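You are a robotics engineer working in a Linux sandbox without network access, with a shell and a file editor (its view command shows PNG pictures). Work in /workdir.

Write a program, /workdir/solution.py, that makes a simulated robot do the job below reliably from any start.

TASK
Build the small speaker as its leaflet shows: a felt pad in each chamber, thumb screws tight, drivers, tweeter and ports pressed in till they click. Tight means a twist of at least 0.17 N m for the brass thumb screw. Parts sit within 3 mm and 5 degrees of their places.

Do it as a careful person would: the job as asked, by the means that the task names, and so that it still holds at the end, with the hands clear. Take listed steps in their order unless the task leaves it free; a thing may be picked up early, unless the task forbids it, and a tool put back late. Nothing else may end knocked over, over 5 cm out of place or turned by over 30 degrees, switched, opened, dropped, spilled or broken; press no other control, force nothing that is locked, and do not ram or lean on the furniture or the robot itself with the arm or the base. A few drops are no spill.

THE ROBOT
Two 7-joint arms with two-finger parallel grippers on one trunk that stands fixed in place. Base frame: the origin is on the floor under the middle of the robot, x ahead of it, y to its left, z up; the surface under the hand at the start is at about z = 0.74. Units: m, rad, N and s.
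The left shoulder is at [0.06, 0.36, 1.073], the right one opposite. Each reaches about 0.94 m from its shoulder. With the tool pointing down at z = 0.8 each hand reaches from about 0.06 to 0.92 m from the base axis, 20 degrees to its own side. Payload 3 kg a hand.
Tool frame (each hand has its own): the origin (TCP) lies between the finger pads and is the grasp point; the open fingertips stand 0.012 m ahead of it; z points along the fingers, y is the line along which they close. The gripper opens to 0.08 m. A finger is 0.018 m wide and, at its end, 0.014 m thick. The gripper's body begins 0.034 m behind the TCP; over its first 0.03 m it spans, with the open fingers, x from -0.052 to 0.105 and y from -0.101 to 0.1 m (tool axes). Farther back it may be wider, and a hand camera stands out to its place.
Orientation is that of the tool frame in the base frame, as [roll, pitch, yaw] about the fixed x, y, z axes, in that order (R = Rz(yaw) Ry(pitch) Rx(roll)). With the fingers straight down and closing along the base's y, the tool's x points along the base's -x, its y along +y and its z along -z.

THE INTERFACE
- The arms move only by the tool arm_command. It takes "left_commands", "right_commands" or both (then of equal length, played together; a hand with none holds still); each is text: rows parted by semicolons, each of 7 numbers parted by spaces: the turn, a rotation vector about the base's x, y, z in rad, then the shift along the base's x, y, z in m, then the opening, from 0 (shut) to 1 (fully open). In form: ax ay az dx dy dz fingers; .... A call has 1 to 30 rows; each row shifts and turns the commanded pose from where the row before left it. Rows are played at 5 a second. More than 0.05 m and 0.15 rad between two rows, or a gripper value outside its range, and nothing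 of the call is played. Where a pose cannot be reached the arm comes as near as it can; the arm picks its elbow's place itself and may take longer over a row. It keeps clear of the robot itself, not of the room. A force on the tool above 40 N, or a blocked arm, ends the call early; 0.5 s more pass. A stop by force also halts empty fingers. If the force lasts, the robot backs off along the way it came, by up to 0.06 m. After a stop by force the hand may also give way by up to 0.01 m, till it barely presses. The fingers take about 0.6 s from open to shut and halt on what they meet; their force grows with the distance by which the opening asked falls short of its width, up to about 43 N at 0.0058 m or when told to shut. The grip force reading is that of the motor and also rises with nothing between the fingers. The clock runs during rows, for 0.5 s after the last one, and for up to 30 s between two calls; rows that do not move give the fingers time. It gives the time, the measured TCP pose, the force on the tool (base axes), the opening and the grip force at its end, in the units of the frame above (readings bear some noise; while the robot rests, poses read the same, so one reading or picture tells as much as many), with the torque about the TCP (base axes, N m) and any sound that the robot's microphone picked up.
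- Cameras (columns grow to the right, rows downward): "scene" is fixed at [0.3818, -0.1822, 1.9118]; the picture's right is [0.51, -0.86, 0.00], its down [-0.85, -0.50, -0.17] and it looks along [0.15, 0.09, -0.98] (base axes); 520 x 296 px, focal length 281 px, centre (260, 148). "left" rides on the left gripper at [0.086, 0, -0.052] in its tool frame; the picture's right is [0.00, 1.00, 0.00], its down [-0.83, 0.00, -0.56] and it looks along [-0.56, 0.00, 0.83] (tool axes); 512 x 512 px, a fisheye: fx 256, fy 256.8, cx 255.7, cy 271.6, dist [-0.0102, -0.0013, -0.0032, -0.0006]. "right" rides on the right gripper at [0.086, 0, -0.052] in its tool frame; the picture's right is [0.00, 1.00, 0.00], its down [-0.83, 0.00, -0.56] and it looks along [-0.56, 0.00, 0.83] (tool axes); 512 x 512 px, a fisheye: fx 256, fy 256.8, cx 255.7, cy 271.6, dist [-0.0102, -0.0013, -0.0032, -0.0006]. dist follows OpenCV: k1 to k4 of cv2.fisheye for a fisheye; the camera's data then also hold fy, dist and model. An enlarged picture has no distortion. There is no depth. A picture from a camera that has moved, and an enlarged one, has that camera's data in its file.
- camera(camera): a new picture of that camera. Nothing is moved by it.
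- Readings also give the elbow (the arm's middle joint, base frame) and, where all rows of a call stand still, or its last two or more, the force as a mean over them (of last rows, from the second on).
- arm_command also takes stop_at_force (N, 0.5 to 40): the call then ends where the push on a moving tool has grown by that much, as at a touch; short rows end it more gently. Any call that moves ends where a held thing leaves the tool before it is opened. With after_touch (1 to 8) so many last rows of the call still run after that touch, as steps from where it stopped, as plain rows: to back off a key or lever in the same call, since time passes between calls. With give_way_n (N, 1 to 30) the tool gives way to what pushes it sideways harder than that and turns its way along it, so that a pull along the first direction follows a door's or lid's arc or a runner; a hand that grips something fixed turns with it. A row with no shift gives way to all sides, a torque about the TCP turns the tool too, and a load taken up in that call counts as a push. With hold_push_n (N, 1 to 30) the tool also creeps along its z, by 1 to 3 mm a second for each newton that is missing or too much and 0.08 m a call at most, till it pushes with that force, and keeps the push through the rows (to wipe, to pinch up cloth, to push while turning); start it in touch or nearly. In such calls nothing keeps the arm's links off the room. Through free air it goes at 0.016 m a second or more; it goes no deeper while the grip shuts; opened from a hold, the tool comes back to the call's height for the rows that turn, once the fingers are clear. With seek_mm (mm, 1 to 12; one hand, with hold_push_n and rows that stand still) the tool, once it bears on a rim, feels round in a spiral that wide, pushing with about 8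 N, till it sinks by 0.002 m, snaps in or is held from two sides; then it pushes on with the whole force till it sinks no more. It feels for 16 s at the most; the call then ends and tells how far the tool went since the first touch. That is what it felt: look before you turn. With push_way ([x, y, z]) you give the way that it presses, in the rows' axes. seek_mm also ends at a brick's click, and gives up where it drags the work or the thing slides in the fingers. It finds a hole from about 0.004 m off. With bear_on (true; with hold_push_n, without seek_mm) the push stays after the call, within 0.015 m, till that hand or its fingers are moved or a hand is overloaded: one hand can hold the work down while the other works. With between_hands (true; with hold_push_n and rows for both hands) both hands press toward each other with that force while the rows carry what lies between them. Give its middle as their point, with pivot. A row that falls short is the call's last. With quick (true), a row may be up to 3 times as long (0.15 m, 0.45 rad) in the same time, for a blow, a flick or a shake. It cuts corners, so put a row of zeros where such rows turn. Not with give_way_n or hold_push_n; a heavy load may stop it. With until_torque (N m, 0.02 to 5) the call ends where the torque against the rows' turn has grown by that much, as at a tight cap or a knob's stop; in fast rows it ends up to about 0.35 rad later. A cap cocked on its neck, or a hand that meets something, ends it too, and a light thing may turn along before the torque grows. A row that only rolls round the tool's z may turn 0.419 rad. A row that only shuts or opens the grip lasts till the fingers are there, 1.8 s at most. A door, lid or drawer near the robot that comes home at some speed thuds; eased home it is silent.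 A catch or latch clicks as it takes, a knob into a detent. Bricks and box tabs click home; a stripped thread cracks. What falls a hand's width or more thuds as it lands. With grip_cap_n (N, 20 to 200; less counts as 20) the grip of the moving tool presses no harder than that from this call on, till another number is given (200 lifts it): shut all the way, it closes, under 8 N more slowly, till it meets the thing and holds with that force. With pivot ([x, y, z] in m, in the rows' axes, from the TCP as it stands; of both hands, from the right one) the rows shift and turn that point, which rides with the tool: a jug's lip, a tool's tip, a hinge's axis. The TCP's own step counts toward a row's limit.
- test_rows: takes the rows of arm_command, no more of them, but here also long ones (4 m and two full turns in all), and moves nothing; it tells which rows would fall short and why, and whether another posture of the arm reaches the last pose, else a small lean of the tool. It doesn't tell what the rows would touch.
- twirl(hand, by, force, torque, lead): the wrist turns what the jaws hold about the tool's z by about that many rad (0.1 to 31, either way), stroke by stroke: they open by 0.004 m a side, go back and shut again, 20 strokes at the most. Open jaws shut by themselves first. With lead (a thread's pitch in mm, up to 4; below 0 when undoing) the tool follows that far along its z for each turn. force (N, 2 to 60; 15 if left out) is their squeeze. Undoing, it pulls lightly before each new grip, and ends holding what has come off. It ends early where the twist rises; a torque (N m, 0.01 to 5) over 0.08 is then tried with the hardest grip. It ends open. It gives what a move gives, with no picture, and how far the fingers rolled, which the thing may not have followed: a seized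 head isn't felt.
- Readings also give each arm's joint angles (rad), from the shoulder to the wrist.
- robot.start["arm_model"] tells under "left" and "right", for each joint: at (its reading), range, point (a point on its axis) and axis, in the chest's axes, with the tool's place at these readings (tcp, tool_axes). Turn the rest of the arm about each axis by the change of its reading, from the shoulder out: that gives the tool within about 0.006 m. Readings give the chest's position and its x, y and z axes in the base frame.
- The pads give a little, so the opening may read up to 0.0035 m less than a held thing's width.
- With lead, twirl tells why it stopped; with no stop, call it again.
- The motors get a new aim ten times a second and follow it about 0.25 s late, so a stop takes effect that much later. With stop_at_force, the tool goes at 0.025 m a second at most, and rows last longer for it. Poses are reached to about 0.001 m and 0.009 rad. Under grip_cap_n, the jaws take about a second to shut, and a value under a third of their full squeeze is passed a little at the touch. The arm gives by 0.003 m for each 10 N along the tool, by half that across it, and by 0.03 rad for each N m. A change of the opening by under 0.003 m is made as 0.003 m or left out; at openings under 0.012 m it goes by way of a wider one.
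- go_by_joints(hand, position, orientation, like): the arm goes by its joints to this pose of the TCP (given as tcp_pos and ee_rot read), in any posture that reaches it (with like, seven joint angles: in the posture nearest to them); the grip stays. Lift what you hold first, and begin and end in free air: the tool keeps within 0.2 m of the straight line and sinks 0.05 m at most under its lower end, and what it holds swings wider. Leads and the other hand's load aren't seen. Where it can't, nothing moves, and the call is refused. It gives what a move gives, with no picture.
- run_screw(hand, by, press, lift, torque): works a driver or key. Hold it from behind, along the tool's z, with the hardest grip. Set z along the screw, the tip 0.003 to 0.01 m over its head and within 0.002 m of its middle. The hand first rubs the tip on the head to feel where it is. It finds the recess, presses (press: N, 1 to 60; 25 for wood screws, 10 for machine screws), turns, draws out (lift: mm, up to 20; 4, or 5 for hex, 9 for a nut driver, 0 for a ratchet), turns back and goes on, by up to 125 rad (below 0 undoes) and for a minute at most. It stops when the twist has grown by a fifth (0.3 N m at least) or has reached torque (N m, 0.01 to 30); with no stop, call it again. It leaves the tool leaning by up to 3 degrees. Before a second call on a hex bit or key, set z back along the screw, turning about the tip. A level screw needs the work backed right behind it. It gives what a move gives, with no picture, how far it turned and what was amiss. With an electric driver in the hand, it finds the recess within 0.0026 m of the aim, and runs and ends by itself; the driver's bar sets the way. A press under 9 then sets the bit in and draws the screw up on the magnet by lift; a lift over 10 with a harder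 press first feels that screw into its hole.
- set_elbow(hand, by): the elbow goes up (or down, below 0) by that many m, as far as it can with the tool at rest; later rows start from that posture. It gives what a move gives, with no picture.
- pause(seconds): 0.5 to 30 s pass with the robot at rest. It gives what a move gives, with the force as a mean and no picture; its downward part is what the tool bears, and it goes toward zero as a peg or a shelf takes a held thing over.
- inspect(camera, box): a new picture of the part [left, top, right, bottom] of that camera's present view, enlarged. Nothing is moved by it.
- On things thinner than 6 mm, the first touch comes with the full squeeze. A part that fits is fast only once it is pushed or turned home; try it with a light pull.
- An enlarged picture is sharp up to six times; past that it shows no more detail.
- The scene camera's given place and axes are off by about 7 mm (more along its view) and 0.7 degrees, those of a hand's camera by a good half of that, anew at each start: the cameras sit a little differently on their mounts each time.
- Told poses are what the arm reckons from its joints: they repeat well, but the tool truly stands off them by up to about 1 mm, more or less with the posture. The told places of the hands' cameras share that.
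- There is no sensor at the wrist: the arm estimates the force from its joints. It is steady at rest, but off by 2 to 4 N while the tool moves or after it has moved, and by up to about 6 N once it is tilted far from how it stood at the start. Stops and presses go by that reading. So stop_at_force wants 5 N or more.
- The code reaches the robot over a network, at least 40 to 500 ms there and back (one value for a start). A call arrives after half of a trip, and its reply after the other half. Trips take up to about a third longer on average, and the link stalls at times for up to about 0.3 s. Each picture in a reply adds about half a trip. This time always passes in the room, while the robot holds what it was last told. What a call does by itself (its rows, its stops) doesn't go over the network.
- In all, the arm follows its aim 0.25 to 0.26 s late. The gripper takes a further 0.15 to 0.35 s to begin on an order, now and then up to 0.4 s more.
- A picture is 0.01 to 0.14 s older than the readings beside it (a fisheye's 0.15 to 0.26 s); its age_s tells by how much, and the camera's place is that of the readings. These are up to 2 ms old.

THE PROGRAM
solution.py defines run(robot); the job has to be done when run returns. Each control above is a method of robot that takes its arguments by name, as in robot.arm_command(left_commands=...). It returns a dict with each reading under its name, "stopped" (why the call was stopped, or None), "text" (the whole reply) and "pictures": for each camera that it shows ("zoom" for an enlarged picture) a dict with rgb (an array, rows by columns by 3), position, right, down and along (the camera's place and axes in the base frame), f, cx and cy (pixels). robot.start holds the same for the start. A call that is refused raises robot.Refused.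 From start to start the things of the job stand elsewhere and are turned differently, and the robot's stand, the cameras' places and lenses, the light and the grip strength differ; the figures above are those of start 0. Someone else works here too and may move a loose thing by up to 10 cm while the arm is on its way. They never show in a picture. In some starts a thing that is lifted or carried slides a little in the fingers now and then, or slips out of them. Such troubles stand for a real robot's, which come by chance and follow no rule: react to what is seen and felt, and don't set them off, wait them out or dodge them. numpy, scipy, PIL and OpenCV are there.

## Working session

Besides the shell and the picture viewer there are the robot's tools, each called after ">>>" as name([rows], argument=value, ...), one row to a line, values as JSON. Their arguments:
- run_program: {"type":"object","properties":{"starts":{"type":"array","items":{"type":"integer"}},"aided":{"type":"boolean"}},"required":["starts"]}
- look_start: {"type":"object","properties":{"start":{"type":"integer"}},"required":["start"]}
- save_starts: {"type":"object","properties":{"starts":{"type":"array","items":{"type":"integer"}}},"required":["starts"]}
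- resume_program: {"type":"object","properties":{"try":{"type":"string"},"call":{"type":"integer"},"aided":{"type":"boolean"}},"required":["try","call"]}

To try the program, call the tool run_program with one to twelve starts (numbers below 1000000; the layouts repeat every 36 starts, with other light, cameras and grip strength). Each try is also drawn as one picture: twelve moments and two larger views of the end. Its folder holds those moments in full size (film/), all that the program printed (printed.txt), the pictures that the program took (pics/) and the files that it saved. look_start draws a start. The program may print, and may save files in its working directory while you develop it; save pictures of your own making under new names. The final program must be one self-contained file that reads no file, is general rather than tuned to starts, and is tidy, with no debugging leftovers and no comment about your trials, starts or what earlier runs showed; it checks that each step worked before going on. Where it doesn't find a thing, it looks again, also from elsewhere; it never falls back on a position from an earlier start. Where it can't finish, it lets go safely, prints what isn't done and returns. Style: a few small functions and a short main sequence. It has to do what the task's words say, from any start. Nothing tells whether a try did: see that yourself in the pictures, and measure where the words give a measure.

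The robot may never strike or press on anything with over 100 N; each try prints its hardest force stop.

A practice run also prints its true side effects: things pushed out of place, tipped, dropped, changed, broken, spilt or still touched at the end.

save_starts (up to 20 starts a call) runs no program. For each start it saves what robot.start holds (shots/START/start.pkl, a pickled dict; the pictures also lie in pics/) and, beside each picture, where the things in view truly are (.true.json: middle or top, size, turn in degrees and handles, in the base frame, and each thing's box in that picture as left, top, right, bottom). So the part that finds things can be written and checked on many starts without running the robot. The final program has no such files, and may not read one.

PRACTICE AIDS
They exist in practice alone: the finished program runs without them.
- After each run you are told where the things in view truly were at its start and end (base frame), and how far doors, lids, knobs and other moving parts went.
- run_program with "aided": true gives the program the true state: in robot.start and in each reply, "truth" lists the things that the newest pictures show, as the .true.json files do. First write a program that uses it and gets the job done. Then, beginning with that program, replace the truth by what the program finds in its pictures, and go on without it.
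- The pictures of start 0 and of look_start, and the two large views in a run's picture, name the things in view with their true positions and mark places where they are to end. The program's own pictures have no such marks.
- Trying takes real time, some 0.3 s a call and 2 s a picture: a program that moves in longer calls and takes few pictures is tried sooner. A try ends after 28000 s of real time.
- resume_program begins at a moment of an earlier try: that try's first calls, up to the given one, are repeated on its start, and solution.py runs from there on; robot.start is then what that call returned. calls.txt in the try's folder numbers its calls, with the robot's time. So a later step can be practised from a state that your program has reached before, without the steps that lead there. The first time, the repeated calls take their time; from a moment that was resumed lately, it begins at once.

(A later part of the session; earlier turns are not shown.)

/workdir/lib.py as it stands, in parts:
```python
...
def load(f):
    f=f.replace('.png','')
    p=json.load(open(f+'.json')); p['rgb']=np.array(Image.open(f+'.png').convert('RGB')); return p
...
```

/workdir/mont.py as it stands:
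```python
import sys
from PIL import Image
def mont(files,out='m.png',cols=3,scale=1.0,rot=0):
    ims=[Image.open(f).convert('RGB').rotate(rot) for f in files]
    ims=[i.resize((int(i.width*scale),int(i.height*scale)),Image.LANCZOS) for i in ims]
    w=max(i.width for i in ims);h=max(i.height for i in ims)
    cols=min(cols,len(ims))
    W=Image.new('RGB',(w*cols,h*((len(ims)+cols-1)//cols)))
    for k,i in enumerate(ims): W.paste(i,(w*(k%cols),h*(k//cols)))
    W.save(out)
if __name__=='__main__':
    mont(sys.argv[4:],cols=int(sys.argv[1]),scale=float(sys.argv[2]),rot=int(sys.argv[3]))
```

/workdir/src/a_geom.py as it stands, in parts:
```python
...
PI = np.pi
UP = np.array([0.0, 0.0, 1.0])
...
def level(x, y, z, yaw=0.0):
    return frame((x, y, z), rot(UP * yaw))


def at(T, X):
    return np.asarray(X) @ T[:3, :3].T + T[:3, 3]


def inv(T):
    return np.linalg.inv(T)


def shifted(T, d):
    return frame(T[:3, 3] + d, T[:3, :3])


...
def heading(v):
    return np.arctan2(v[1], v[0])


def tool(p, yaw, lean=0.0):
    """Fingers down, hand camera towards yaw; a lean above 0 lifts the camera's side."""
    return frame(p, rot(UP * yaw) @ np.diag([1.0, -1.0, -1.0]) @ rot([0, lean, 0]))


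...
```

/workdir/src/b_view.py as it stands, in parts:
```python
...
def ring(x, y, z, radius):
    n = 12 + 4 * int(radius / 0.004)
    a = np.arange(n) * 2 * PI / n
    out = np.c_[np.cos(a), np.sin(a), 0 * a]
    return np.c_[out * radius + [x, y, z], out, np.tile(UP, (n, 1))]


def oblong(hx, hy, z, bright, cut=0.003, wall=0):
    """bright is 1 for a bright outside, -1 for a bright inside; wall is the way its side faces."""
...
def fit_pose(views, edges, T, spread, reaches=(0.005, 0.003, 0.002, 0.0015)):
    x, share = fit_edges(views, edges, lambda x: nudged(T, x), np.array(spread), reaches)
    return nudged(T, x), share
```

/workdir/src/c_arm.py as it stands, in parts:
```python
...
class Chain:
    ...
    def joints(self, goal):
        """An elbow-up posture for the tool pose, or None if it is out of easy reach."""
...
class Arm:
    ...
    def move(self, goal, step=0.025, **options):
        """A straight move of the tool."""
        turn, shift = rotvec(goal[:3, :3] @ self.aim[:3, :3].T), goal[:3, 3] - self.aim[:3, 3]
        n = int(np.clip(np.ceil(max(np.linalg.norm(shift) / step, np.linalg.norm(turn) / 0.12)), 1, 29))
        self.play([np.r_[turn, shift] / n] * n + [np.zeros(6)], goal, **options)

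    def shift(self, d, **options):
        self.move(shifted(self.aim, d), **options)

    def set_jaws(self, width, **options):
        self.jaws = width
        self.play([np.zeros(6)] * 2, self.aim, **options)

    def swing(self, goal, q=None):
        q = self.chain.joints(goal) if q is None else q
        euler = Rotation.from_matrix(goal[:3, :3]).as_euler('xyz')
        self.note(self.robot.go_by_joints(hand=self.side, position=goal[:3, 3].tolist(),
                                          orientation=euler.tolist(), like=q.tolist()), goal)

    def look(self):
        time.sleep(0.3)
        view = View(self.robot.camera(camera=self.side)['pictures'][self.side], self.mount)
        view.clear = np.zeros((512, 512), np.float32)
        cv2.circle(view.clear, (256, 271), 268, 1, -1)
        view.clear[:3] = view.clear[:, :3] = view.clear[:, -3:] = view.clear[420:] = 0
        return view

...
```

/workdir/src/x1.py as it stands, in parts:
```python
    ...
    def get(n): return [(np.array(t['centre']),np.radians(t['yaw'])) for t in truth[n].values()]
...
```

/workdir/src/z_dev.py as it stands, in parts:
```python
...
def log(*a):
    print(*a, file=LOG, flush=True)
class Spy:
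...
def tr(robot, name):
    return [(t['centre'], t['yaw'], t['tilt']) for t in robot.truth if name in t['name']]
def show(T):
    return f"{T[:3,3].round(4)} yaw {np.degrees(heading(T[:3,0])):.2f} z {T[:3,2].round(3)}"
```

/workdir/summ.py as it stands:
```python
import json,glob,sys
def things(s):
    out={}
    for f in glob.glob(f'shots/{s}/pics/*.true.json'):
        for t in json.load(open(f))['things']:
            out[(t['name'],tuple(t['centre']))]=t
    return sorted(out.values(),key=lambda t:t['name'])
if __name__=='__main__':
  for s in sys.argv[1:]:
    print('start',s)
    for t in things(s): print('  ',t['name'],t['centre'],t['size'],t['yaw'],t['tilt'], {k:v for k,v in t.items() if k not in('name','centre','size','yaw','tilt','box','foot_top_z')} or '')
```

```bash
cd /workdir; ls start0/pics shots/0/pics runs/006_start2 runs/006_start2/pics | head -100; python3 summ.py 0 2 7; cat runs/006_start2/log.txt | tail -40
```

```text
runs/006_start2:
calls.txt
film
film.png
log.txt
pics
printed.txt
solution.py
state.pkl

runs/006_start2/pics:
000_left.json
000_left.png
000_right.json
000_right.png
000_scene.json
000_scene.png
003_right.json
003_right.png
006_right.json
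006_right.png
008_right.json
008_right.png
012_left.json
012_left.png
015_left.json
015_left.png
017_left.json
017_left.png
021_left.json
021_left.png
025_left.json
025_left.png
027_left.json
027_left.png
031_left.json
031_left.png
035_left.json
035_left.png
038_left.json
038_left.png
042_left.json
042_left.png
046_left.json
046_left.png
048_left.json
048_left.png
052_left.json
052_left.png
056_left.json
056_left.png
059_left.json
059_left.png
063_left.json
063_left.png
068_left.json
068_left.png
073_left.json
073_left.png
076_left.json
076_left.png
080_left.json
080_left.png
085_left.json
085_left.png
089_left.json
089_left.png
092_left.json
092_left.png
096_left.json
096_left.png
101_left.json
101_left.png
105_left.json
105_left.png
108_left.json
108_left.png
111_left.json
111_left.png
116_left.json
116_left.png
118_left.json
118_left.png
122_left.json
122_left.png
126_left.json
126_left.png
129_left.json
129_left.png

shots/0/pics:
000_left.json
000_left.png
000_left.true.json
000_right.json
000_right.png
000_right.true.json
000_scene.json
000_scene.png
000_scene.true.json
start 0
   brass thumb screw [0.47, -0.128, 0.751] [0.022, 0.022, 0.032] -155.0 90 
   brass thumb screw [0.577, -0.214, 0.751] [0.022, 0.022, 0.032] 0.0 90 
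   brass thumb screw [0.402, -0.229, 0.751] [0.022, 0.022, 0.032] -150.0 90 
   brass thumb screw [0.48, -0.33, 0.751] [0.022, 0.022, 0.032] 53.0 90 
   cone driver [0.456, -0.022, 0.762] [0.06, 0.06, 0.045] 108.0 0 
   cone driver [0.517, -0.417, 0.762] [0.06, 0.06, 0.045] 178.0 0 
   dome tweeter [0.899, -0.336, 0.753] [0.046, 0.046, 0.027] 17.0 0 
   felt pad [0.454, 0.089, 0.75] [0.054, 0.054, 0.02] -33.0 0 
   felt pad [0.805, 0.197, 0.75] [0.054, 0.054, 0.02] -65.0 0 
   felt pad [0.931, 0.337, 0.75] [0.054, 0.054, 0.02] 17.0 0 
   port tube [0.586, -0.28, 0.755] [0.034, 0.034, 0.051] -9.0 83 
   port tube [0.652, -0.261, 0.755] [0.034, 0.034, 0.051] -165.0 83 
   small baffle [0.801, -0.023, 0.768] [0.304, 0.124, 0.012] -87.0 0 
   small speaker cabinet [0.639, 0.006, 0.79] [0.32, 0.14, 0.1] -92.0 0 
   window brace [0.495, 0.275, 0.787] [0.103, 0.009, 0.076] -103.0 0 
   window brace [0.546, 0.263, 0.787] [0.103, 0.009, 0.076] -103.0 0 
start 2
   brass thumb screw [0.54, -0.135, 0.751] [0.022, 0.022, 0.032] 96.0 90 
   brass thumb screw [0.543, -0.303, 0.751] [0.022, 0.022, 0.032] -6.0 90 
   brass thumb screw [0.732, -0.402, 0.751] [0.022, 0.022, 0.032] 70.0 90 
   brass thumb screw [0.601, -0.402, 0.751] [0.022, 0.022, 0.032] 133.0 90 
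   cone driver [0.416, -0.174, 0.762] [0.06, 0.06, 0.045] -165.0 0 
   cone driver [0.45, -0.326, 0.762] [0.06, 0.06, 0.045] -110.0 0 
   dome tweeter [0.608, -0.253, 0.753] [0.046, 0.046, 0.027] 39.0 0 
   felt pad [0.655, 0.337, 0.75] [0.054, 0.054, 0.02] -59.0 0 
   felt pad [0.748, 0.347, 0.75] [0.054, 0.054, 0.02] -146.0 0 
   felt pad [0.767, 0.251, 0.75] [0.054, 0.054, 0.02] -90.0 0 
   port tube [0.831, -0.243, 0.755] [0.034, 0.034, 0.051] 4.0 83 
   port tube [0.506, -0.248, 0.755] [0.034, 0.034, 0.051] -167.0 83 
   small baffle [0.705, 0.047, 0.768] [0.304, 0.124, 0.012] -85.0 0 
   small speaker cabinet [0.439, 0.057, 0.79] [0.32, 0.14, 0.1] 161.0 0 
   window brace [0.511, 0.323, 0.787] [0.103, 0.009, 0.076] -80.0 0 
   window brace [0.563, 0.332, 0.787] [0.103, 0.009, 0.076] -80.0 0 
start 7
   brass thumb screw [0.607, -0.33, 0.751] [0.022, 0.022, 0.032] -2.0 90 
   brass thumb screw [0.739, -0.225, 0.764] [0.022, 0.022, 0.032] -1.0 2 
   brass thumb screw [0.635, -0.209, 0.751] [0.022, 0.022, 0.032] -111.0 90 
   brass thumb screw [0.789, -0.389, 0.751] [0.022, 0.022, 0.032] -56.0 90 
   cone driver [0.441, -0.169, 0.762] [0.06, 0.06, 0.045] 129.0 0 
   cone driver [0.825, -0.3, 0.762] [0.06, 0.06, 0.045] -9.0 0 
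   dome tweeter [0.629, -0.058, 0.753] [0.046, 0.046, 0.027] 10.0 0 
   felt pad [0.894, 0.338, 0.75] [0.054, 0.054, 0.02] -61.0 0 
   felt pad [0.433, 0.402, 0.75] [0.054, 0.054, 0.02] 92.0 0 
   felt pad [0.739, 0.317, 0.75] [0.054, 0.054, 0.02] -11.0 0 
   port tube [0.455, -0.024, 0.755] [0.034, 0.034, 0.051] -174.0 83 
   port tube [0.539, -0.271, 0.755] [0.034, 0.034, 0.051] 86.0 83 
   small baffle [0.75, 0.04, 0.768] [0.304, 0.124, 0.012] -90.0 0 
   small speaker cabinet [0.434, 0.112, 0.79] [0.32, 0.14, 0.1] -174.0 0 
   window brace [0.565, 0.359, 0.787] [0.103, 0.009, 0.076] -112.0 0 
   window brace [0.613, 0.34, 0.787] [0.103, 0.009, 0.076] -112.0 0 
  #76 go_by t125.2 L p[0.7672,0.2511,0.9203] F[-1.1,-0.1,0.9] T[0.03,0.07,-0.09] w0.0798 g0.1  
  #77 camera left
  #78 arm_c t127.9 L p[0.7672,0.2511,0.7614] F[-0.1,0.2,0.6] T[-0.18,-0.17,0.06] w0.0798 g0.1  
  #79 arm_c t131.1 L p[0.7674,0.2511,0.7626] F[-0.2,0.7,3.1] T[-0.35,-0.09,-0.09] w0.0381 g17.4 {'grip_cap_n': 20} 
  #80 arm_c t133.3 L p[0.7668,0.2511,0.9219] F[-0.1,-0.6,1.0] T[0.14,-0.1,-0.04] w0.038 g16.7  
  #81 camera left
[([0.657, 0.337, 0.75], -63.0, 0), ([0.441, 0.056, 0.759], -172.0, 0), ([0.767, 0.251, 0.909], -92.0, 0)]
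  #82 go_by t135.7 L p[0.5208,0.028,0.9208] F[0.1,-0.2,0.3] T[-0.02,0.17,-0.02] w0.038 g16.7  
  #83 arm_c t140.7 L p[0.5206,0.028,0.8149] F[0.2,-0.1,-0.5] T[-0.16,0.16,-0.01] w0.038 g16.3 {'stop_at_force': 8} 
  #84 camera left
[([0.657, 0.337, 0.75], -63.0, 0), ([0.441, 0.056, 0.759], -172.0, 0), ([0.521, 0.028, 0.803], -110.0, 0)]
  #85 arm_c t142.5 L p[0.5207,0.028,0.815] F[0.3,-0.1,-0.5] T[-0.3,0.01,0.13] w0.0601 g0.0  
  #86 arm_c t144.3 L p[0.521,0.0279,0.9352] F[-1.0,0.7,-0.3] T[-0.18,0.0,0.01] w0.0601 g0.1  
  #87 camera left
[([0.657, 0.337, 0.75], -63.0, 0), ([0.441, 0.056, 0.759], -172.0, 0), ([0.521, 0.028, 0.759], -111.0, 0)]
  #88 arm_c t146.0 L p[0.5208,0.028,0.935] F[-0.9,0.5,-0.3] T[-0.16,0.05,0.01] w0.046 g0.1 {'grip_cap_n': 200} 
  #89 go_by t147.7 L p[0.7023,0.0801,0.9042] F[-0.4,0.7,-0.1] T[-0.14,-0.06,-0.02] w0.046 g0.2  
  #90 camera left
baf [0.707  0.0452 0.7744] yaw -84.81 z [-0.    -0.001  1.   ] 1.0 [([0.705, 0.047, 0.768], -85.0, 0)]
  #91 arm_c t150.0 L p[0.7044,0.0778,0.8007] F[-0.8,-1.1,0.2] T[0.07,-0.1,-0.03] w0.046 g0.0  
  #92 arm_c t151.6 L p[0.7039,0.0775,0.7908] F[-0.8,0.5,0.7] T[-0.06,-0.06,0.19] w0.046 g0.0 {'stop_at_force': 8} ["stopped in row 5 (left hand): the force on the tool changed by as much as was asked; the commanded pose now lies on the row's line,as far along as the tool got"]
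  #93 arm_c t153.2 L p[0.7041,0.0779,0.7913] F[-0.9,0.1,0.4] T[-0.15,-0.03,0.07] w0.0 g23.7  
  #94 camera left
  #95 arm_c t155.6 L p[0.704,0.078,0.9311] F[-0.4,0.9,0.7] T[-0.03,0.06,-0.03] w0.0 g23.5  
  #96 camera left
held [-0.     -0.0328  0.0168] yaw -90.11 z [ 0.004  0.    -1.   ] [ 0.0011 -0.031   0.0151] yaw -88.46 z [-0.009  0.007 -1.   ] [0.7056 0.047  0.916 ] yaw -86.46 z [0.009 0.008 1.   ] 0.1377551020408163 [([0.705, 0.047, 0.768], -85.0, 0)]
  #97 go_by t159.3 L p[0.4713,0.0443,0.927] F[-0.3,0.2,1.1] T[0.05,-0.07,0.01] w0.0 g23.2  
  #98 arm_c t160.5 L p[0.4714,0.0455,0.8766] F[-0.6,-0.3,0.5] T[-0.17,0.13,0.15] w0.0 g22.8  
  #99 camera left
held [-0.002  -0.0344  0.0165] yaw -90.72 z [ 0.047  0.001 -0.999] [0.4383 0.0549 0.86  ] yaw 161.65 z [0.013 0.04  0.999] 0.17 [([0.705, 0.047, 0.768], -85.0, 0)]
cab [0.4406 0.0557 0.84  ] yaw 160.95 z [-0.001  0.001  1.   ] [0.4404 0.056  0.8403] yaw 161.03 z [-0.003  0.002  1.   ] 0.873589164785553
  #100 arm_c t162.0 L p[0.4735,0.0456,0.8749] F[-0.4,0.1,0.2] T[-0.08,-0.08,0.08] w0.0 g22.9  
  #101 arm_c t164.4 L p[0.4736,0.0456,0.8528] F[-0.1,0.0,0.1] T[0.06,0.06,0.08] w0.0 g23.1 {'stop_at_force': 10} 
  #102 camera left
[([0.705, 0.047, 0.768], -85.0, 0)] [([0.439, 0.057, 0.79], 161.0, 0)]
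  #103 arm_c t166.5 L p[0.4736,0.0456,0.8529] F[-0.1,0.0,0.1] T[0.08,0.05,0.08] w0.0461 g0.0  
  #104 arm_c t168.3 L p[0.4732,0.0457,0.9727] F[0.0,0.4,0.4] T[-0.26,-0.1,-0.11] w0.0461 g0.1  
  #105 camera left
[([0.705, 0.047, 0.768], -85.0, 0)] [([0.439, 0.057, 0.79], 161.0, 0)]
baf [0.4381 0.059  0.842 ] yaw 162.67 z [-0.031  0.077  0.997] 0.18518518518518517
```

View /workdir/runs/006_start2/film.png

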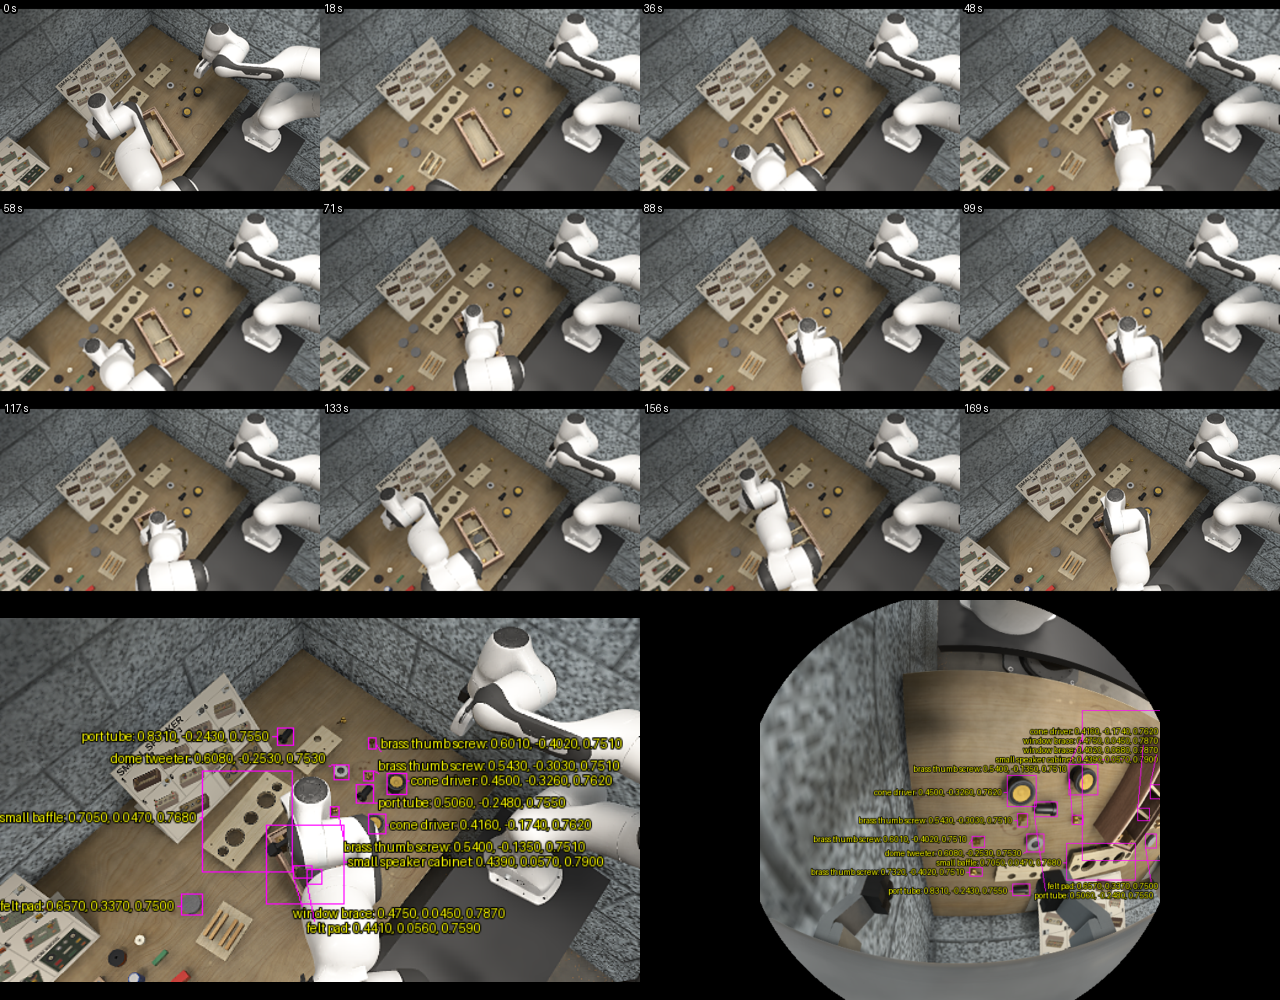

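```bash
cd /workdir; ls runs/003_start0/pics | grep png | tr '\n' ' '; ls runs/002_start0/pics | grep png | tr '\n' ' '; cat runs/006_start2/calls.txt | tail -30; cat runs/006_start2/printed.txt | tail; python3 - <<'E'
import json
print(json.load(open('shots/2/pics/000_scene.true.json')))
E
```

```text
000_left.png 000_right.png 000_scene.png 002_left.png 003_zoom.png 004_zoom.png 005_zoom.png 006_zoom.png 007_zoom.png 009_left.png 010_zoom.png 011_zoom.png 012_zoom.png 015_left.png 016_zoom.png 018_left.png 019_zoom.png 022_left.png 024_right.png 025_zoom.png 026_zoom.png 027_zoom.png 028_zoom.png 029_zoom.png 032_right.png 033_zoom.png 035_right.png 038_right.png 039_zoom.png 041_right.png 042_zoom.png 000_left.png 000_right.png 000_scene.png 002_left.png 004_left.png 005_zoom.png 006_zoom.png 76 125.2 s go_by_joints
77 125.6 s camera
78 127.9 s arm_command
79 131.1 s arm_command
80 133.3 s arm_command
81 133.7 s camera
82 135.7 s go_by_joints
83 140.7 s arm_command
84 141.1 s camera
85 142.5 s arm_command
86 144.3 s arm_command
87 144.7 s camera
88 146.0 s arm_command
89 147.7 s go_by_joints
90 148.1 s camera
91 150.0 s arm_command
92 151.6 s arm_command
93 153.2 s arm_command
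94 153.6 s camera
95 155.6 s arm_command
96 156.0 s camera
97 159.3 s go_by_joints
98 160.5 s arm_command
99 160.9 s camera
100 162.0 s arm_command
101 164.4 s arm_command
102 164.8 s camera
103 166.5 s arm_command
104 168.3 s arm_command
105 168.7 s camera
{'time_s': 0.0, 'things': [{'name': 'small speaker cabinet', 'centre': [0.439, 0.057, 0.79], 'size': [0.32, 0.14, 0.1], 'yaw': 161.0, 'tilt': 0, 'foot_top_z': [0.74, 0.84], 'box': [231, 159, 301, 264]}, {'name': 'window brace', 'centre': [0.511, 0.323, 0.787], 'size': [0.103, 0.009, 0.076], 'yaw': -80.0, 'tilt': 0, 'foot_top_z': [0.749, 0.825], 'box': [174, 248, 189, 272]}, {'name': 'window brace', 'centre': [0.563, 0.332, 0.787], 'size': [0.103, 0.009, 0.076], 'yaw': -80.0, 'tilt': 0, 'foot_top_z': [0.749, 0.825], 'box': [161, 231, 185, 264]}, {'name': 'felt pad', 'centre': [0.655, 0.337, 0.75], 'size': [0.054, 0.054, 0.02], 'yaw': -59.0, 'tilt': 0, 'foot_top_z': [0.74, 0.76], 'box': [147, 225, 164, 241]}, {'name': 'felt pad', 'centre': [0.748, 0.347, 0.75], 'size': [0.054, 0.054, 0.02], 'yaw': -146.0, 'tilt': 0, 'foot_top_z': [0.74, 0.76], 'box': [127, 210, 144, 226]}, {'name': 'felt pad', 'centre': [0.767, 0.251, 0.75], 'size': [0.054, 0.054, 0.02], 'yaw': -90.0, 'tilt': 0, 'foot_top_z': [0.74, 0.76]}, {'name': 'small baffle', 'centre': [0.705, 0.047, 0.768], 'size': [0.304, 0.124, 0.012], 'yaw': -85.0, 'tilt': 0, 'foot_top_z': [0.762, 0.774], 'box': [194, 124, 242, 161]}, {'name': 'brass thumb screw', 'centre': [0.54, -0.135, 0.751], 'size': [0.022, 0.022, 0.032], 'yaw': 96.0, 'tilt': 90, 'foot_top_z': [0.74, 0.762], 'box': [268, 153, 275, 161]}, {'name': 'brass thumb screw', 'centre': [0.543, -0.303, 0.751], 'size': [0.022, 0.022, 0.032], 'yaw': -6.0, 'tilt': 90, 'foot_top_z': [0.74, 0.762], 'box': [295, 124, 303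, 132]}, {'name': 'brass thumb screw', 'centre': [0.732, -0.402, 0.751], 'size': [0.022, 0.022, 0.032], 'yaw': 70.0, 'tilt': 90, 'foot_top_z': [0.74, 0.762]}, {'name': 'brass thumb screw', 'centre': [0.601, -0.402, 0.751], 'size': [0.022, 0.022, 0.032], 'yaw': 133.0, 'tilt': 90, 'foot_top_z': [0.74, 0.762], 'box': [299, 97, 305, 106]}, {'name': 'cone driver', 'centre': [0.416, -0.174, 0.762], 'size': [0.06, 0.06, 0.045], 'yaw': -165.0, 'tilt': 0, 'foot_top_z': [0.74, 0.785], 'box': [296, 159, 313, 177]}, {'name': 'cone driver', 'centre': [0.45, -0.326, 0.762], 'size': [0.06, 0.06, 0.045], 'yaw': -110.0, 'tilt': 0, 'foot_top_z': [0.74, 0.785], 'box': [314, 126, 330, 143]}, {'name': 'dome tweeter', 'centre': [0.608, -0.253, 0.753], 'size': [0.046, 0.046, 0.027], 'yaw': 39.0, 'tilt': 0, 'foot_top_z': [0.74, 0.767], 'box': [271, 119, 283, 131]}, {'name': 'port tube', 'centre': [0.831, -0.243, 0.755], 'size': [0.034, 0.034, 0.051], 'yaw': 4.0, 'tilt': 83, 'foot_top_z': [0.728, 0.782], 'box': [225, 89, 238, 103]}, {'name': 'port tube', 'centre': [0.506, -0.248, 0.755], 'size': [0.034, 0.034, 0.051], 'yaw': -167.0, 'tilt': 83, 'foot_top_z': [0.728, 0.782], 'box': [289, 135, 303, 150]}]}
```

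```bash
cd /workdir; python3 - <<'E'
import numpy as np, cv2
from summ import things
from PIL import Image
ims=[]
for s in range(18):
    im=np.full((330,260,3),255,np.uint8)
    def px(x,y): return (int((x-0.2)*280),int((0.55-y)*280))
    for t in things(s):
        c=t['centre'];sz=t['size'];a=np.radians(t['yaw'])
        n=t['name']
        col={'brass':(200,150,0),'cone':(0,0,0),'dome':(120,120,255),'felt':(130,130,130),'port':(255,0,0)}.get(n.split()[0],(0,130,0))
        if col==(0,130,0):
            R=np.array([[np.cos(a),-np.sin(a)],[np.sin(a),np.cos(a)]])
            P=[px(*(c[:2]+R@np.array([i*sz[0]/2,j*sz[1]/2]))) for i,j in((1,1),(1,-1),(-1,-1),(-1,1))]
            cv2.polylines(im,[np.array(P)],True,col,1)
        else: cv2.circle(im,px(*c[:2]),int(max(sz)/2*280),col,-1)
    cv2.putText(im,str(s),(5,20),0,0.6,(0,0,0)); cv2.rectangle(im,(0,0),(259,329),(0,0,0))
    ims.append(im)
W=np.vstack([np.hstack(ims[i*6:i*6+6]) for i in range(3)])
Image.fromarray(W).save('m.png')
E
```

```text
(no output)
```

View /workdir/m.png

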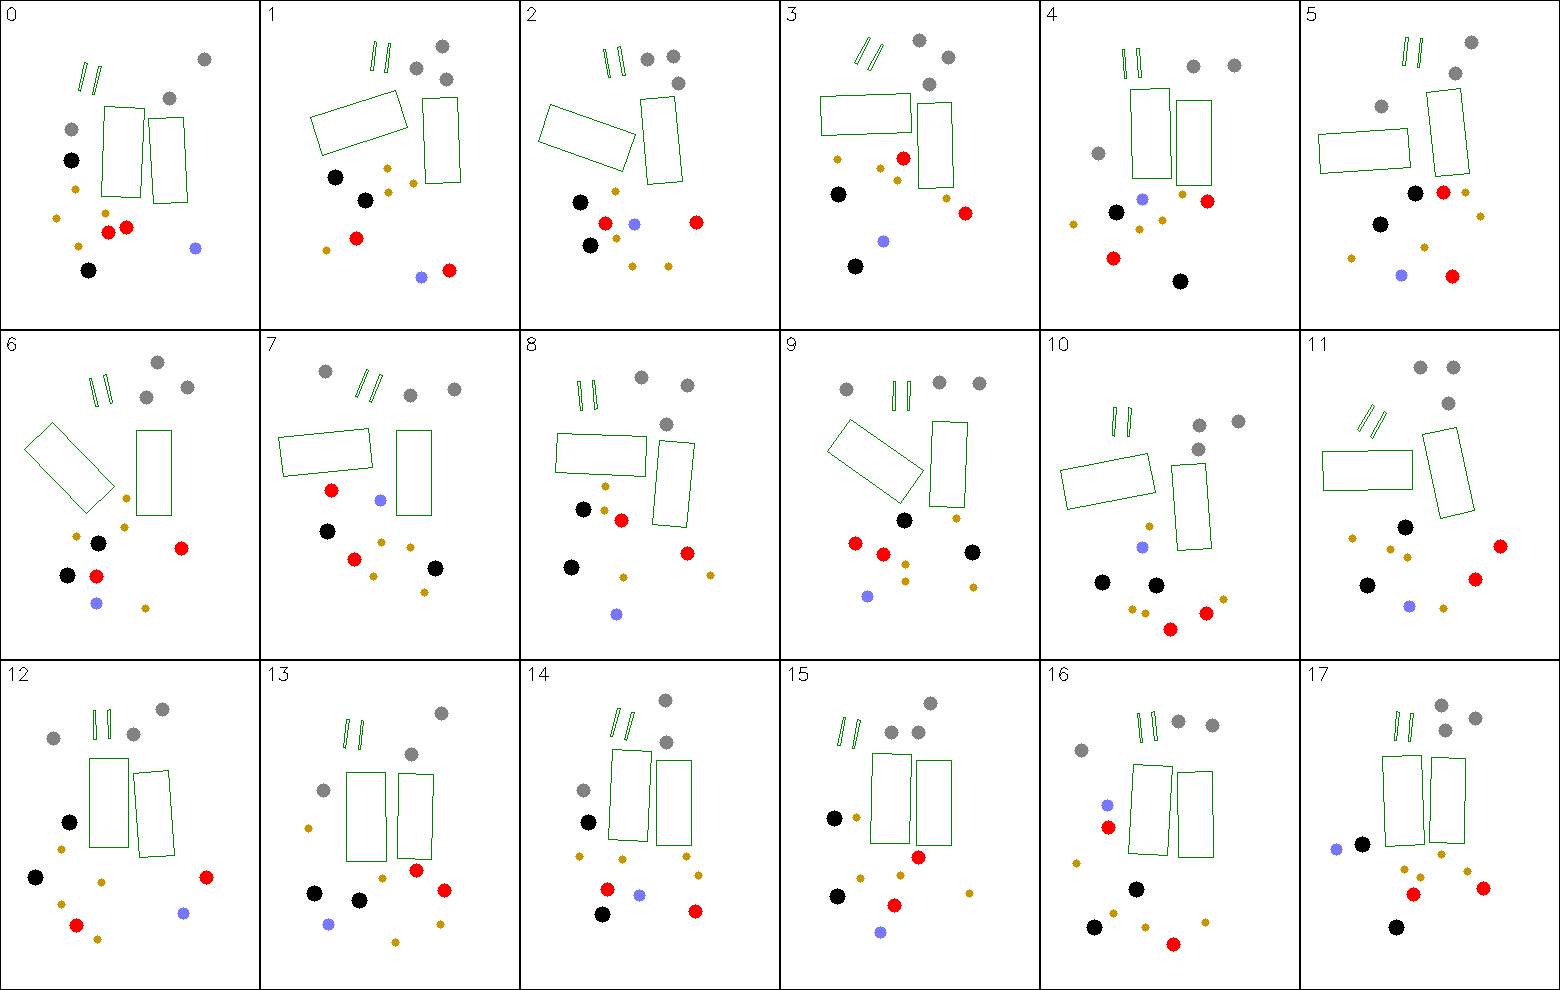

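```bash
cd /workdir; P=runs/003_start0/pics; python3 mont.py 4 0.7 0 $P/024_right.png $P/025_zoom.png $P/026_zoom.png $P/027_zoom.png $P/028_zoom.png $P/029_zoom.png $P/032_right.png $P/033_zoom.png $P/039_zoom.png $P/042_zoom.png $P/016_zoom.png $P/019_zoom.png; python3 -c "
from PIL import Image; print(Image.open('m.png').size, Image.open('$P/025_zoom.png').size)"; cat $P/025_zoom.json
```

```text
(1432, 1074) (512, 512)
{"position": [0.4528, -0.2706, 0.8746], "right": [0.0006, 1.0, 0.0041], "down": [0.6237, -0.0036, 0.7817], "along": [0.7817, 0.0022, -0.6237], "f": 1258.8, "cx": 332.7, "cy": 337.6, "age_s": 0.202}
```

View /workdir/m.png

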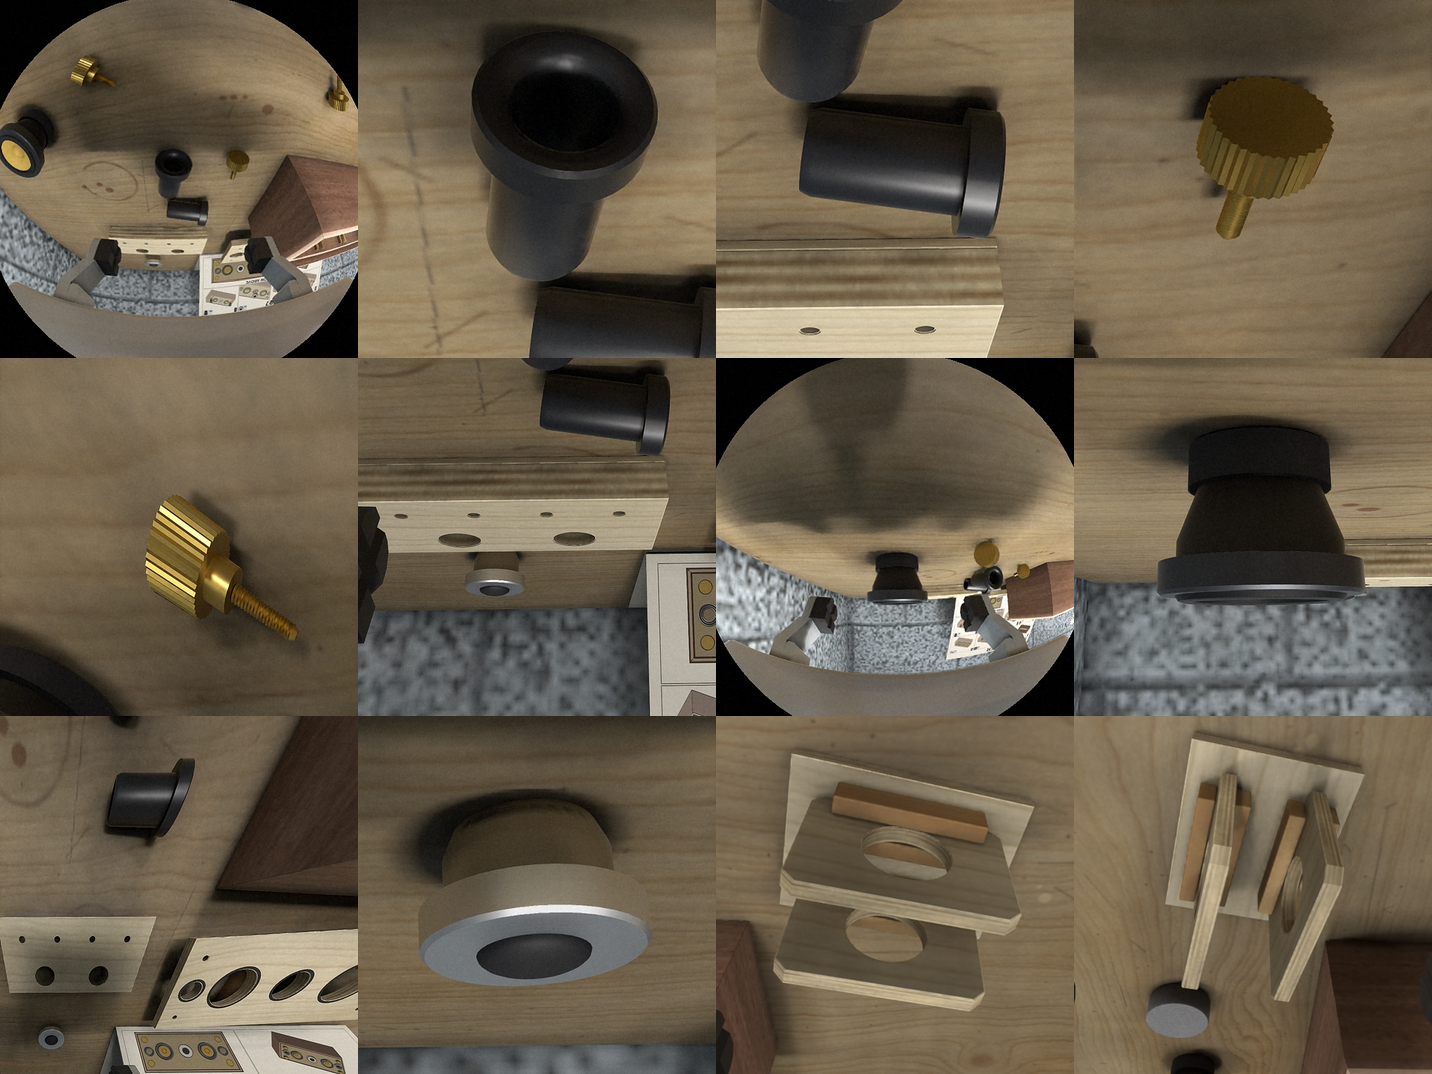

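```bash
cd /workdir; cat > src/x2.py <<'E'
SCREW_HOLES = [(sx * 0.131, sy * 0.041) for sx in (1, -1) for sy in (1, -1)]
CABINET = np.vstack([ring(x, y, -0.012, 0.0028) for x, y in SCREW_HOLES] + [oblong(0.1426, 0.0527, -0.012, 1, cut=0.026),
    oblong(0.1531, 0.0632, 0, 1, wall=-1), oblong(0.1531, 0.0632, -0.012, -1, wall=-1)])
BAFFLE = np.vstack([ring(x, y, 0, 0.003) for x, y in SCREW_HOLES] + [ring(0,0,0,0.0215)]+[ring(s*x,0,0,r) for s in (1,-1) for x,r in ((0.074,0.029),(0.1275,0.016))])
FLAT=[0.01,0.01,0.001,0.002,0.002,0.05]
def resume(robot,f):
    st=pickle.load(open(f,'rb'))
    robot=Spy(robot); r=robot.pause(seconds=0.5); robot.start=dict(st['start'],**{k:v for k,v in r.items() if k.startswith(('left_','right_','stopped','text'))})
    L,R=Arm(robot,'left'),Arm(robot,'right'); L.mount,R.mount=st['Lm'],st['Rm']; L.jaws,R.jaws=L.opening,R.opening
    return robot,L,R,st
def run(robot):
    robot,L,R,st=resume(robot,'/workdir/runs/006_start2/state.pkl'); cab=st['cab']; cy=heading(cab[:3,0])
    def pick_yaw(p,yaws):
        c=[(abs(q[6]+0.8),y) for y in yaws for q in [L.chain.joints(tool(p,y))] if q is not None]
        return min(c)[1]
    c=[0.659,0.335]; L.set_jaws(0.08,grip_cap_n=200)
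    L.swing(tool([c[0],c[1],0.92],PI)); L.look()
    L.move(tool([c[0],c[1],0.756],PI)); L.set_jaws(0.046); L.look()
    L.shift(UP*0.16); L.look(); log(tr(robot,'felt'))
    p=np.array([0.360,0.0835,0.84]); yaw=pick_yaw(p,[cy+PI,cy])
    L.swing(tool(p+UP*0.08,yaw))
    L.move(tool(p-UP*0.025,yaw),step=0.005,stop_at_force=8); L.look(); log(tr(robot,'felt'))
    L.set_jaws(0.06); L.shift(UP*0.12); L.look(); log(tr(robot,'felt'))
    y=np.radians(-85); baf=level(0.707,0.045,0.774,y)
    L.set_jaws(0.046)
    L.swing(tool(at(baf,[-0.033,0,0.13]),y+PI/2)); v=L.look()
    baf,sh=fit_pose([v],BAFFLE,baf,FLAT); log('baf',show(baf),sh,tr(robot,'baffle'))
    g=tool(at(baf,[-0.0329,0,0.001]),heading(baf[:3,0])+PI/2)
    L.move(shifted(g,UP*0.025)); L.move(g,step=0.005,stop_at_force=8); L.set_jaws(0); L.look()
    held=inv(L.T)@baf
    L.shift(UP*0.14); v=L.look()
    b,sh=fit_pose([v],BAFFLE,L.T@held,[.003,.003,.003,.05,.05,.05]); log('held',show(held),show(inv(L.T)@b),show(b),sh,tr(robot,'baffle'))
    opts=[cab@level(0,0,0.07,a)@inv(held) for a in (0,PI)]
    k=min((abs(q[6]+0.8),k) for k,o in enumerate(opts) for q in [L.chain.joints(o)] if q is not None)[1]
    cab=cab@level(0,0,0,PI*k)
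    L.swing(opts[k]); v=L.look(); L.move(cab@level(0,0,0.03)@inv(held)); v=L.look()
    b,sh=fit_pose([v],BAFFLE,L.T@held,[.003,.003,.003,.05,.05,.05]); held=inv(L.T)@b; log('held',show(held),show(b),sh,tr(robot,'baffle'))
    c2,sh=fit_pose([v],CABINET,cab,FLAT); log('cab',show(cab),show(c2),sh)
    L.move(cab@level(0,0,0.018)@inv(held)); L.look()
    L.move(cab@level(0,0,-0.004)@inv(held),step=0.003,stop_at_force=10); v=L.look(); log(tr(robot,'baffle'),tr(robot,'cabinet'))
    L.set_jaws(0.046); L.shift(UP*0.12); v=L.look(); log(tr(robot,'baffle'),tr(robot,'cabinet'))
    b,sh=fit_pose([v],BAFFLE,cab,[.003,.003,.003,.05,.05,.05]); log('baf',show(b),sh)
    L.swing(tool([0.35,0.5,1.08],PI))
    for c in ([0.54,-0.135],[0.543,-0.303],[0.506,-0.248]):
        R.swing(tool([c[0],c[1],0.9],PI)); R.look()
    pickle.dump(dict(st,cab=cab,baf=b,n=robot.n),open('state.pkl','wb'))
E
cat src/a_geom.py src/b_view.py src/c_arm.py src/z_dev.py src/x2.py > solution.py
```

```text
(no output)
```

>>> resume_program(try="006_start2", call=87, aided=true)

```text
start 2: the program ran to its end; ended at 205 s after 42 calls; force stops 0; side effects: none; picture: runs/007_start2/film.png
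truly, at the start (base frame, m): small speaker cabinet middle [0.439, 0.057, 0.79], turned 161.0 degrees; window brace middle [0.511, 0.323, 0.787], turned -80.0 degrees; window brace middle [0.563, 0.332, 0.787], turned -80.0 degrees; felt pad middle [0.655, 0.337, 0.75], turned -59.0 degrees; felt pad middle [0.748, 0.347, 0.75], turned -146.0 degrees; felt pad middle [0.767, 0.251, 0.75], turned -90.0 degrees; small baffle middle [0.705, 0.047, 0.768], turned -85.0 degrees; brass thumb screw middle [0.54, -0.135, 0.751], turned 96.0 degrees; brass thumb screw middle [0.543, -0.303, 0.751], turned -6.0 degrees; brass thumb screw middle [0.732, -0.402, 0.751], turned 70.0 degrees; brass thumb screw middle [0.601, -0.402, 0.751], turned 133.0 degrees; cone driver middle [0.416, -0.174, 0.762], turned -165.0 degrees; cone driver middle [0.45, -0.326, 0.762], turned -110.0 degrees; dome tweeter middle [0.608, -0.253, 0.753], turned 39.0 degrees; port tube middle [0.831, -0.243, 0.755], turned 4.0 degrees; port tube middle [0.506, -0.248, 0.755], turned -167.0 degrees
truly, at the end (base frame, m): small speaker cabinet middle [0.439, 0.057, 0.79], turned 161.0 degrees; window brace middle [0.402, 0.068, 0.787], turned -109.0 degrees; window brace middle [0.475, 0.045, 0.787], turned -109.0 degrees; felt pad middle [0.358, 0.084, 0.759], turned -82.0 degrees; felt pad middle [0.441, 0.056, 0.759], turned -172.0 degrees; felt pad middle [0.521, 0.028, 0.759], turned -111.0 degrees; small baffle middle [0.439, 0.057, 0.834], turned -19.0 degrees; brass thumb screw middle [0.54, -0.135, 0.751], turned 96.0 degrees; brass thumb screw middle [0.543, -0.303, 0.751], turned -6.0 degrees; brass thumb screw middle [0.732, -0.402, 0.751], turned 70.0 degrees; brass thumb screw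 middle [0.601, -0.402, 0.751], turned 133.0 degrees; cone driver middle [0.416, -0.174, 0.762], turned -165.0 degrees; cone driver middle [0.45, -0.326, 0.762], turned -110.0 degrees; dome tweeter middle [0.608, -0.253, 0.753], turned 39.0 degrees; port tube middle [0.831, -0.243, 0.755], turned 4.0 degrees; port tube middle [0.506, -0.248, 0.755], turned -167.0 degrees
```

```bash
cd /workdir; grep -v camera runs/007_start2/log.txt | cut -c1-260; ls runs/007_start2/pics | grep png | tr '\n' ' '
```

```text
  #1 pause t145.9  {'seconds': 0.5} 
  #2 arm_c t147.3 L p[0.5211,0.0279,0.935] F[-0.9,0.5,-0.4] T[-0.15,0.06,0.0] w0.08 g0.0 {'grip_cap_n': 200} 
  #3 go_by t149.0 L p[0.6587,0.3361,0.9197] F[-0.3,0.0,0.3] T[-0.06,-0.15,0.17] w0.08 g0.0  
  #5 arm_c t151.7 L p[0.6592,0.3348,0.7559] F[-0.5,0.9,1.1] T[-0.11,-0.13,0.06] w0.08 g0.0  
  #6 arm_c t153.2 L p[0.6593,0.3348,0.756] F[-0.4,0.9,0.9] T[-0.1,-0.12,0.06] w0.0449 g5.5  ['stopped in row 2 (left hand): the held thing left the tool; the commanded pose is now the measured one']
  #8 arm_c t155.8 L p[0.659,0.3345,0.9161] F[-0.1,0.5,1.3] T[-0.18,-0.04,-0.23] w0.0447 g4.9  
[([0.657, 0.335, 0.912], -63.0, 3), ([0.441, 0.056, 0.759], -172.0, 0), ([0.521, 0.028, 0.759], -111.0, 0)]
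  #10 go_by t158.2 L p[0.3592,0.0834,0.9197] F[-0.2,-0.2,0.6] T[0.0,0.06,0.18] w0.0447 g5.2  
  #11 arm_c t163.2 L p[0.3603,0.0835,0.815] F[0.5,0.0,1.0] T[-0.05,0.07,0.15] w0.0447 g5.1 {'stop_at_force': 8} 
[([0.358, 0.085, 0.811], -82.0, 3), ([0.441, 0.056, 0.759], -172.0, 0), ([0.521, 0.028, 0.759], -111.0, 0)]
  #13 arm_c t165.1 L p[0.3603,0.0836,0.8151] F[0.5,0.0,1.1] T[-0.06,0.06,0.15] w0.0597 g0.1  
  #14 arm_c t166.9 L p[0.3601,0.0836,0.9356] F[-0.7,0.4,-0.1] T[-0.1,0.04,0.2] w0.0597 g0.1  
[([0.358, 0.084, 0.759], -82.0, 0), ([0.441, 0.056, 0.759], -172.0, 0), ([0.521, 0.028, 0.759], -111.0, 0)]
  #16 arm_c t168.8 L p[0.3602,0.0835,0.9354] F[-0.7,0.4,-0.2] T[-0.11,0.05,0.2] w0.0458 g0.1  
  #17 go_by t173.6 L p[0.7037,0.0781,0.9038] F[-0.6,-0.3,-0.9] T[-0.14,-0.04,0.12] w0.0458 g0.1  
baf [0.7066 0.0456 0.7746] yaw -84.73 z [-0.001  0.002  1.   ] 1.0 [([0.705, 0.047, 0.768], -85.0, 0)]
  #19 arm_c t175.9 L p[0.704,0.0783,0.8008] F[0.0,0.6,-0.9] T[-0.19,0.09,-0.09] w0.0458 g0.0  
  #20 arm_c t177.9 L p[0.7037,0.0785,0.7753] F[0.1,0.3,0.8] T[0.17,-0.03,0.19] w0.0458 g0.0 {'stop_at_force': 8} 
  #21 arm_c t179.9 L p[0.7037,0.0785,0.7754] F[0.2,0.5,1.2] T[-0.01,0.23,0.42] w0.0338 g31.6  
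  #23 arm_c t182.3 L p[0.7037,0.0787,0.9151] F[-0.5,-0.2,-0.9] T[0.05,-0.16,0.01] w0.0338 g31.1  
held [-0.0001  0.033   0.0008] yaw 89.94 z [-0.001 -0.003 -1.   ] [0.0008 0.034  0.0004] yaw 90.31 z [-0.003 -0.003 -1.   ] [0.7077 0.0449 0.9146] yaw -85.04 z [-0.001 -0.     1.   ] 0.9319371727748691 [([0.706, 0.046, 0.908], -85.0, 0)]
  #25 go_by t185.6 L p[0.4094,0.0667,0.9104] F[0.0,-0.7,-1.5] T[0.13,0.15,0.05] w0.0337 g31.1  
  #27 arm_c t187.2 L p[0.4098,0.0665,0.8709] F[-1.0,-1.0,-2.9] T[0.1,0.05,0.1] w0.0338 g30.9  
held [-0.0009  0.0341  0.004 ] yaw 90.22 z [-0.002  0.003 -1.   ] [0.4417 0.0545 0.8668] yaw -19.40 z [ 0.004 -0.003  1.   ] 0.927461139896373 [([0.44, 0.056, 0.86], -19.0, 0)]
cab [0.4406 0.0557 0.84  ] yaw -19.05 z [-0.001  0.001  1.   ] [0.442  0.0554 0.8413] yaw -19.17 z [0.    0.001 1.   ] 0.2968036529680365
  #29 arm_c t188.9 L p[0.4084,0.0678,0.8616] F[0.1,-0.3,-2.3] T[0.15,0.13,0.07] w0.0338 g30.7  
  #31 arm_c t191.8 L p[0.4089,0.0678,0.8445] F[-0.6,0.4,-0.9] T[-0.08,-0.03,0.01] w0.0338 g31.2 {'stop_at_force': 10} ["stopped in row 9 (left hand): the force on the tool changed by as much as was asked; the commanded pose now lies on the row's line,as far al
[([0.439, 0.057, 0.834], -19.0, 0)] [([0.439, 0.057, 0.79], 161.0, 0)]
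  #33 arm_c t193.7 L p[0.4092,0.0675,0.8445] F[-0.6,0.2,0.6] T[-0.09,0.15,-0.03] w0.0458 g0.0  
  #34 arm_c t195.5 L p[0.4087,0.0673,0.9644] F[-0.5,0.6,-0.7] T[-0.13,-0.08,-0.01] w0.0458 g0.0  
[([0.439, 0.057, 0.834], -19.0, 0)] [([0.439, 0.057, 0.79], 161.0, 0)]
baf [0.4416 0.0556 0.8401] yaw -18.88 z [-0.003 -0.     1.   ] 1.0
  #36 go_by t198.7 L p[0.35,0.4998,1.0802] F[0.3,0.2,0.0] T[-0.05,0.07,-0.05] w0.0458 g0.0  
  #37 go_by t201.3 R p[0.5396,-0.1348,0.8995] F[0.4,-1.1,-0.7] T[0.02,0.02,-0.07] w0.08 g0.1  
  #39 go_by t203.2 R p[0.543,-0.3032,0.8999] F[0.7,0.5,-0.6] T[-0.13,0.1,-0.09] w0.08 g0.1  
  #41 go_by t204.7 R p[0.5061,-0.2476,0.9003] F[1.0,0.4,-0.6] T[-0.16,0.02,-0.14] w0.08 g0.1  
109_left.png 114_left.png 117_left.png 119_left.png 123_left.png 127_left.png 130_left.png 135_left.png 137_left.png 140_left.png 142_left.png 144_left.png 146_left.png 150_left.png 153_right.png 155_right.png 157_right.png 
```

```bash
cd /workdir; P=runs/007_start2/pics; python3 mont.py 3 1 0 $P/135_left.png $P/137_left.png $P/142_left.png $P/144_left.png $P/150_left.png $P/155_right.png
```

```text
(no output)
```

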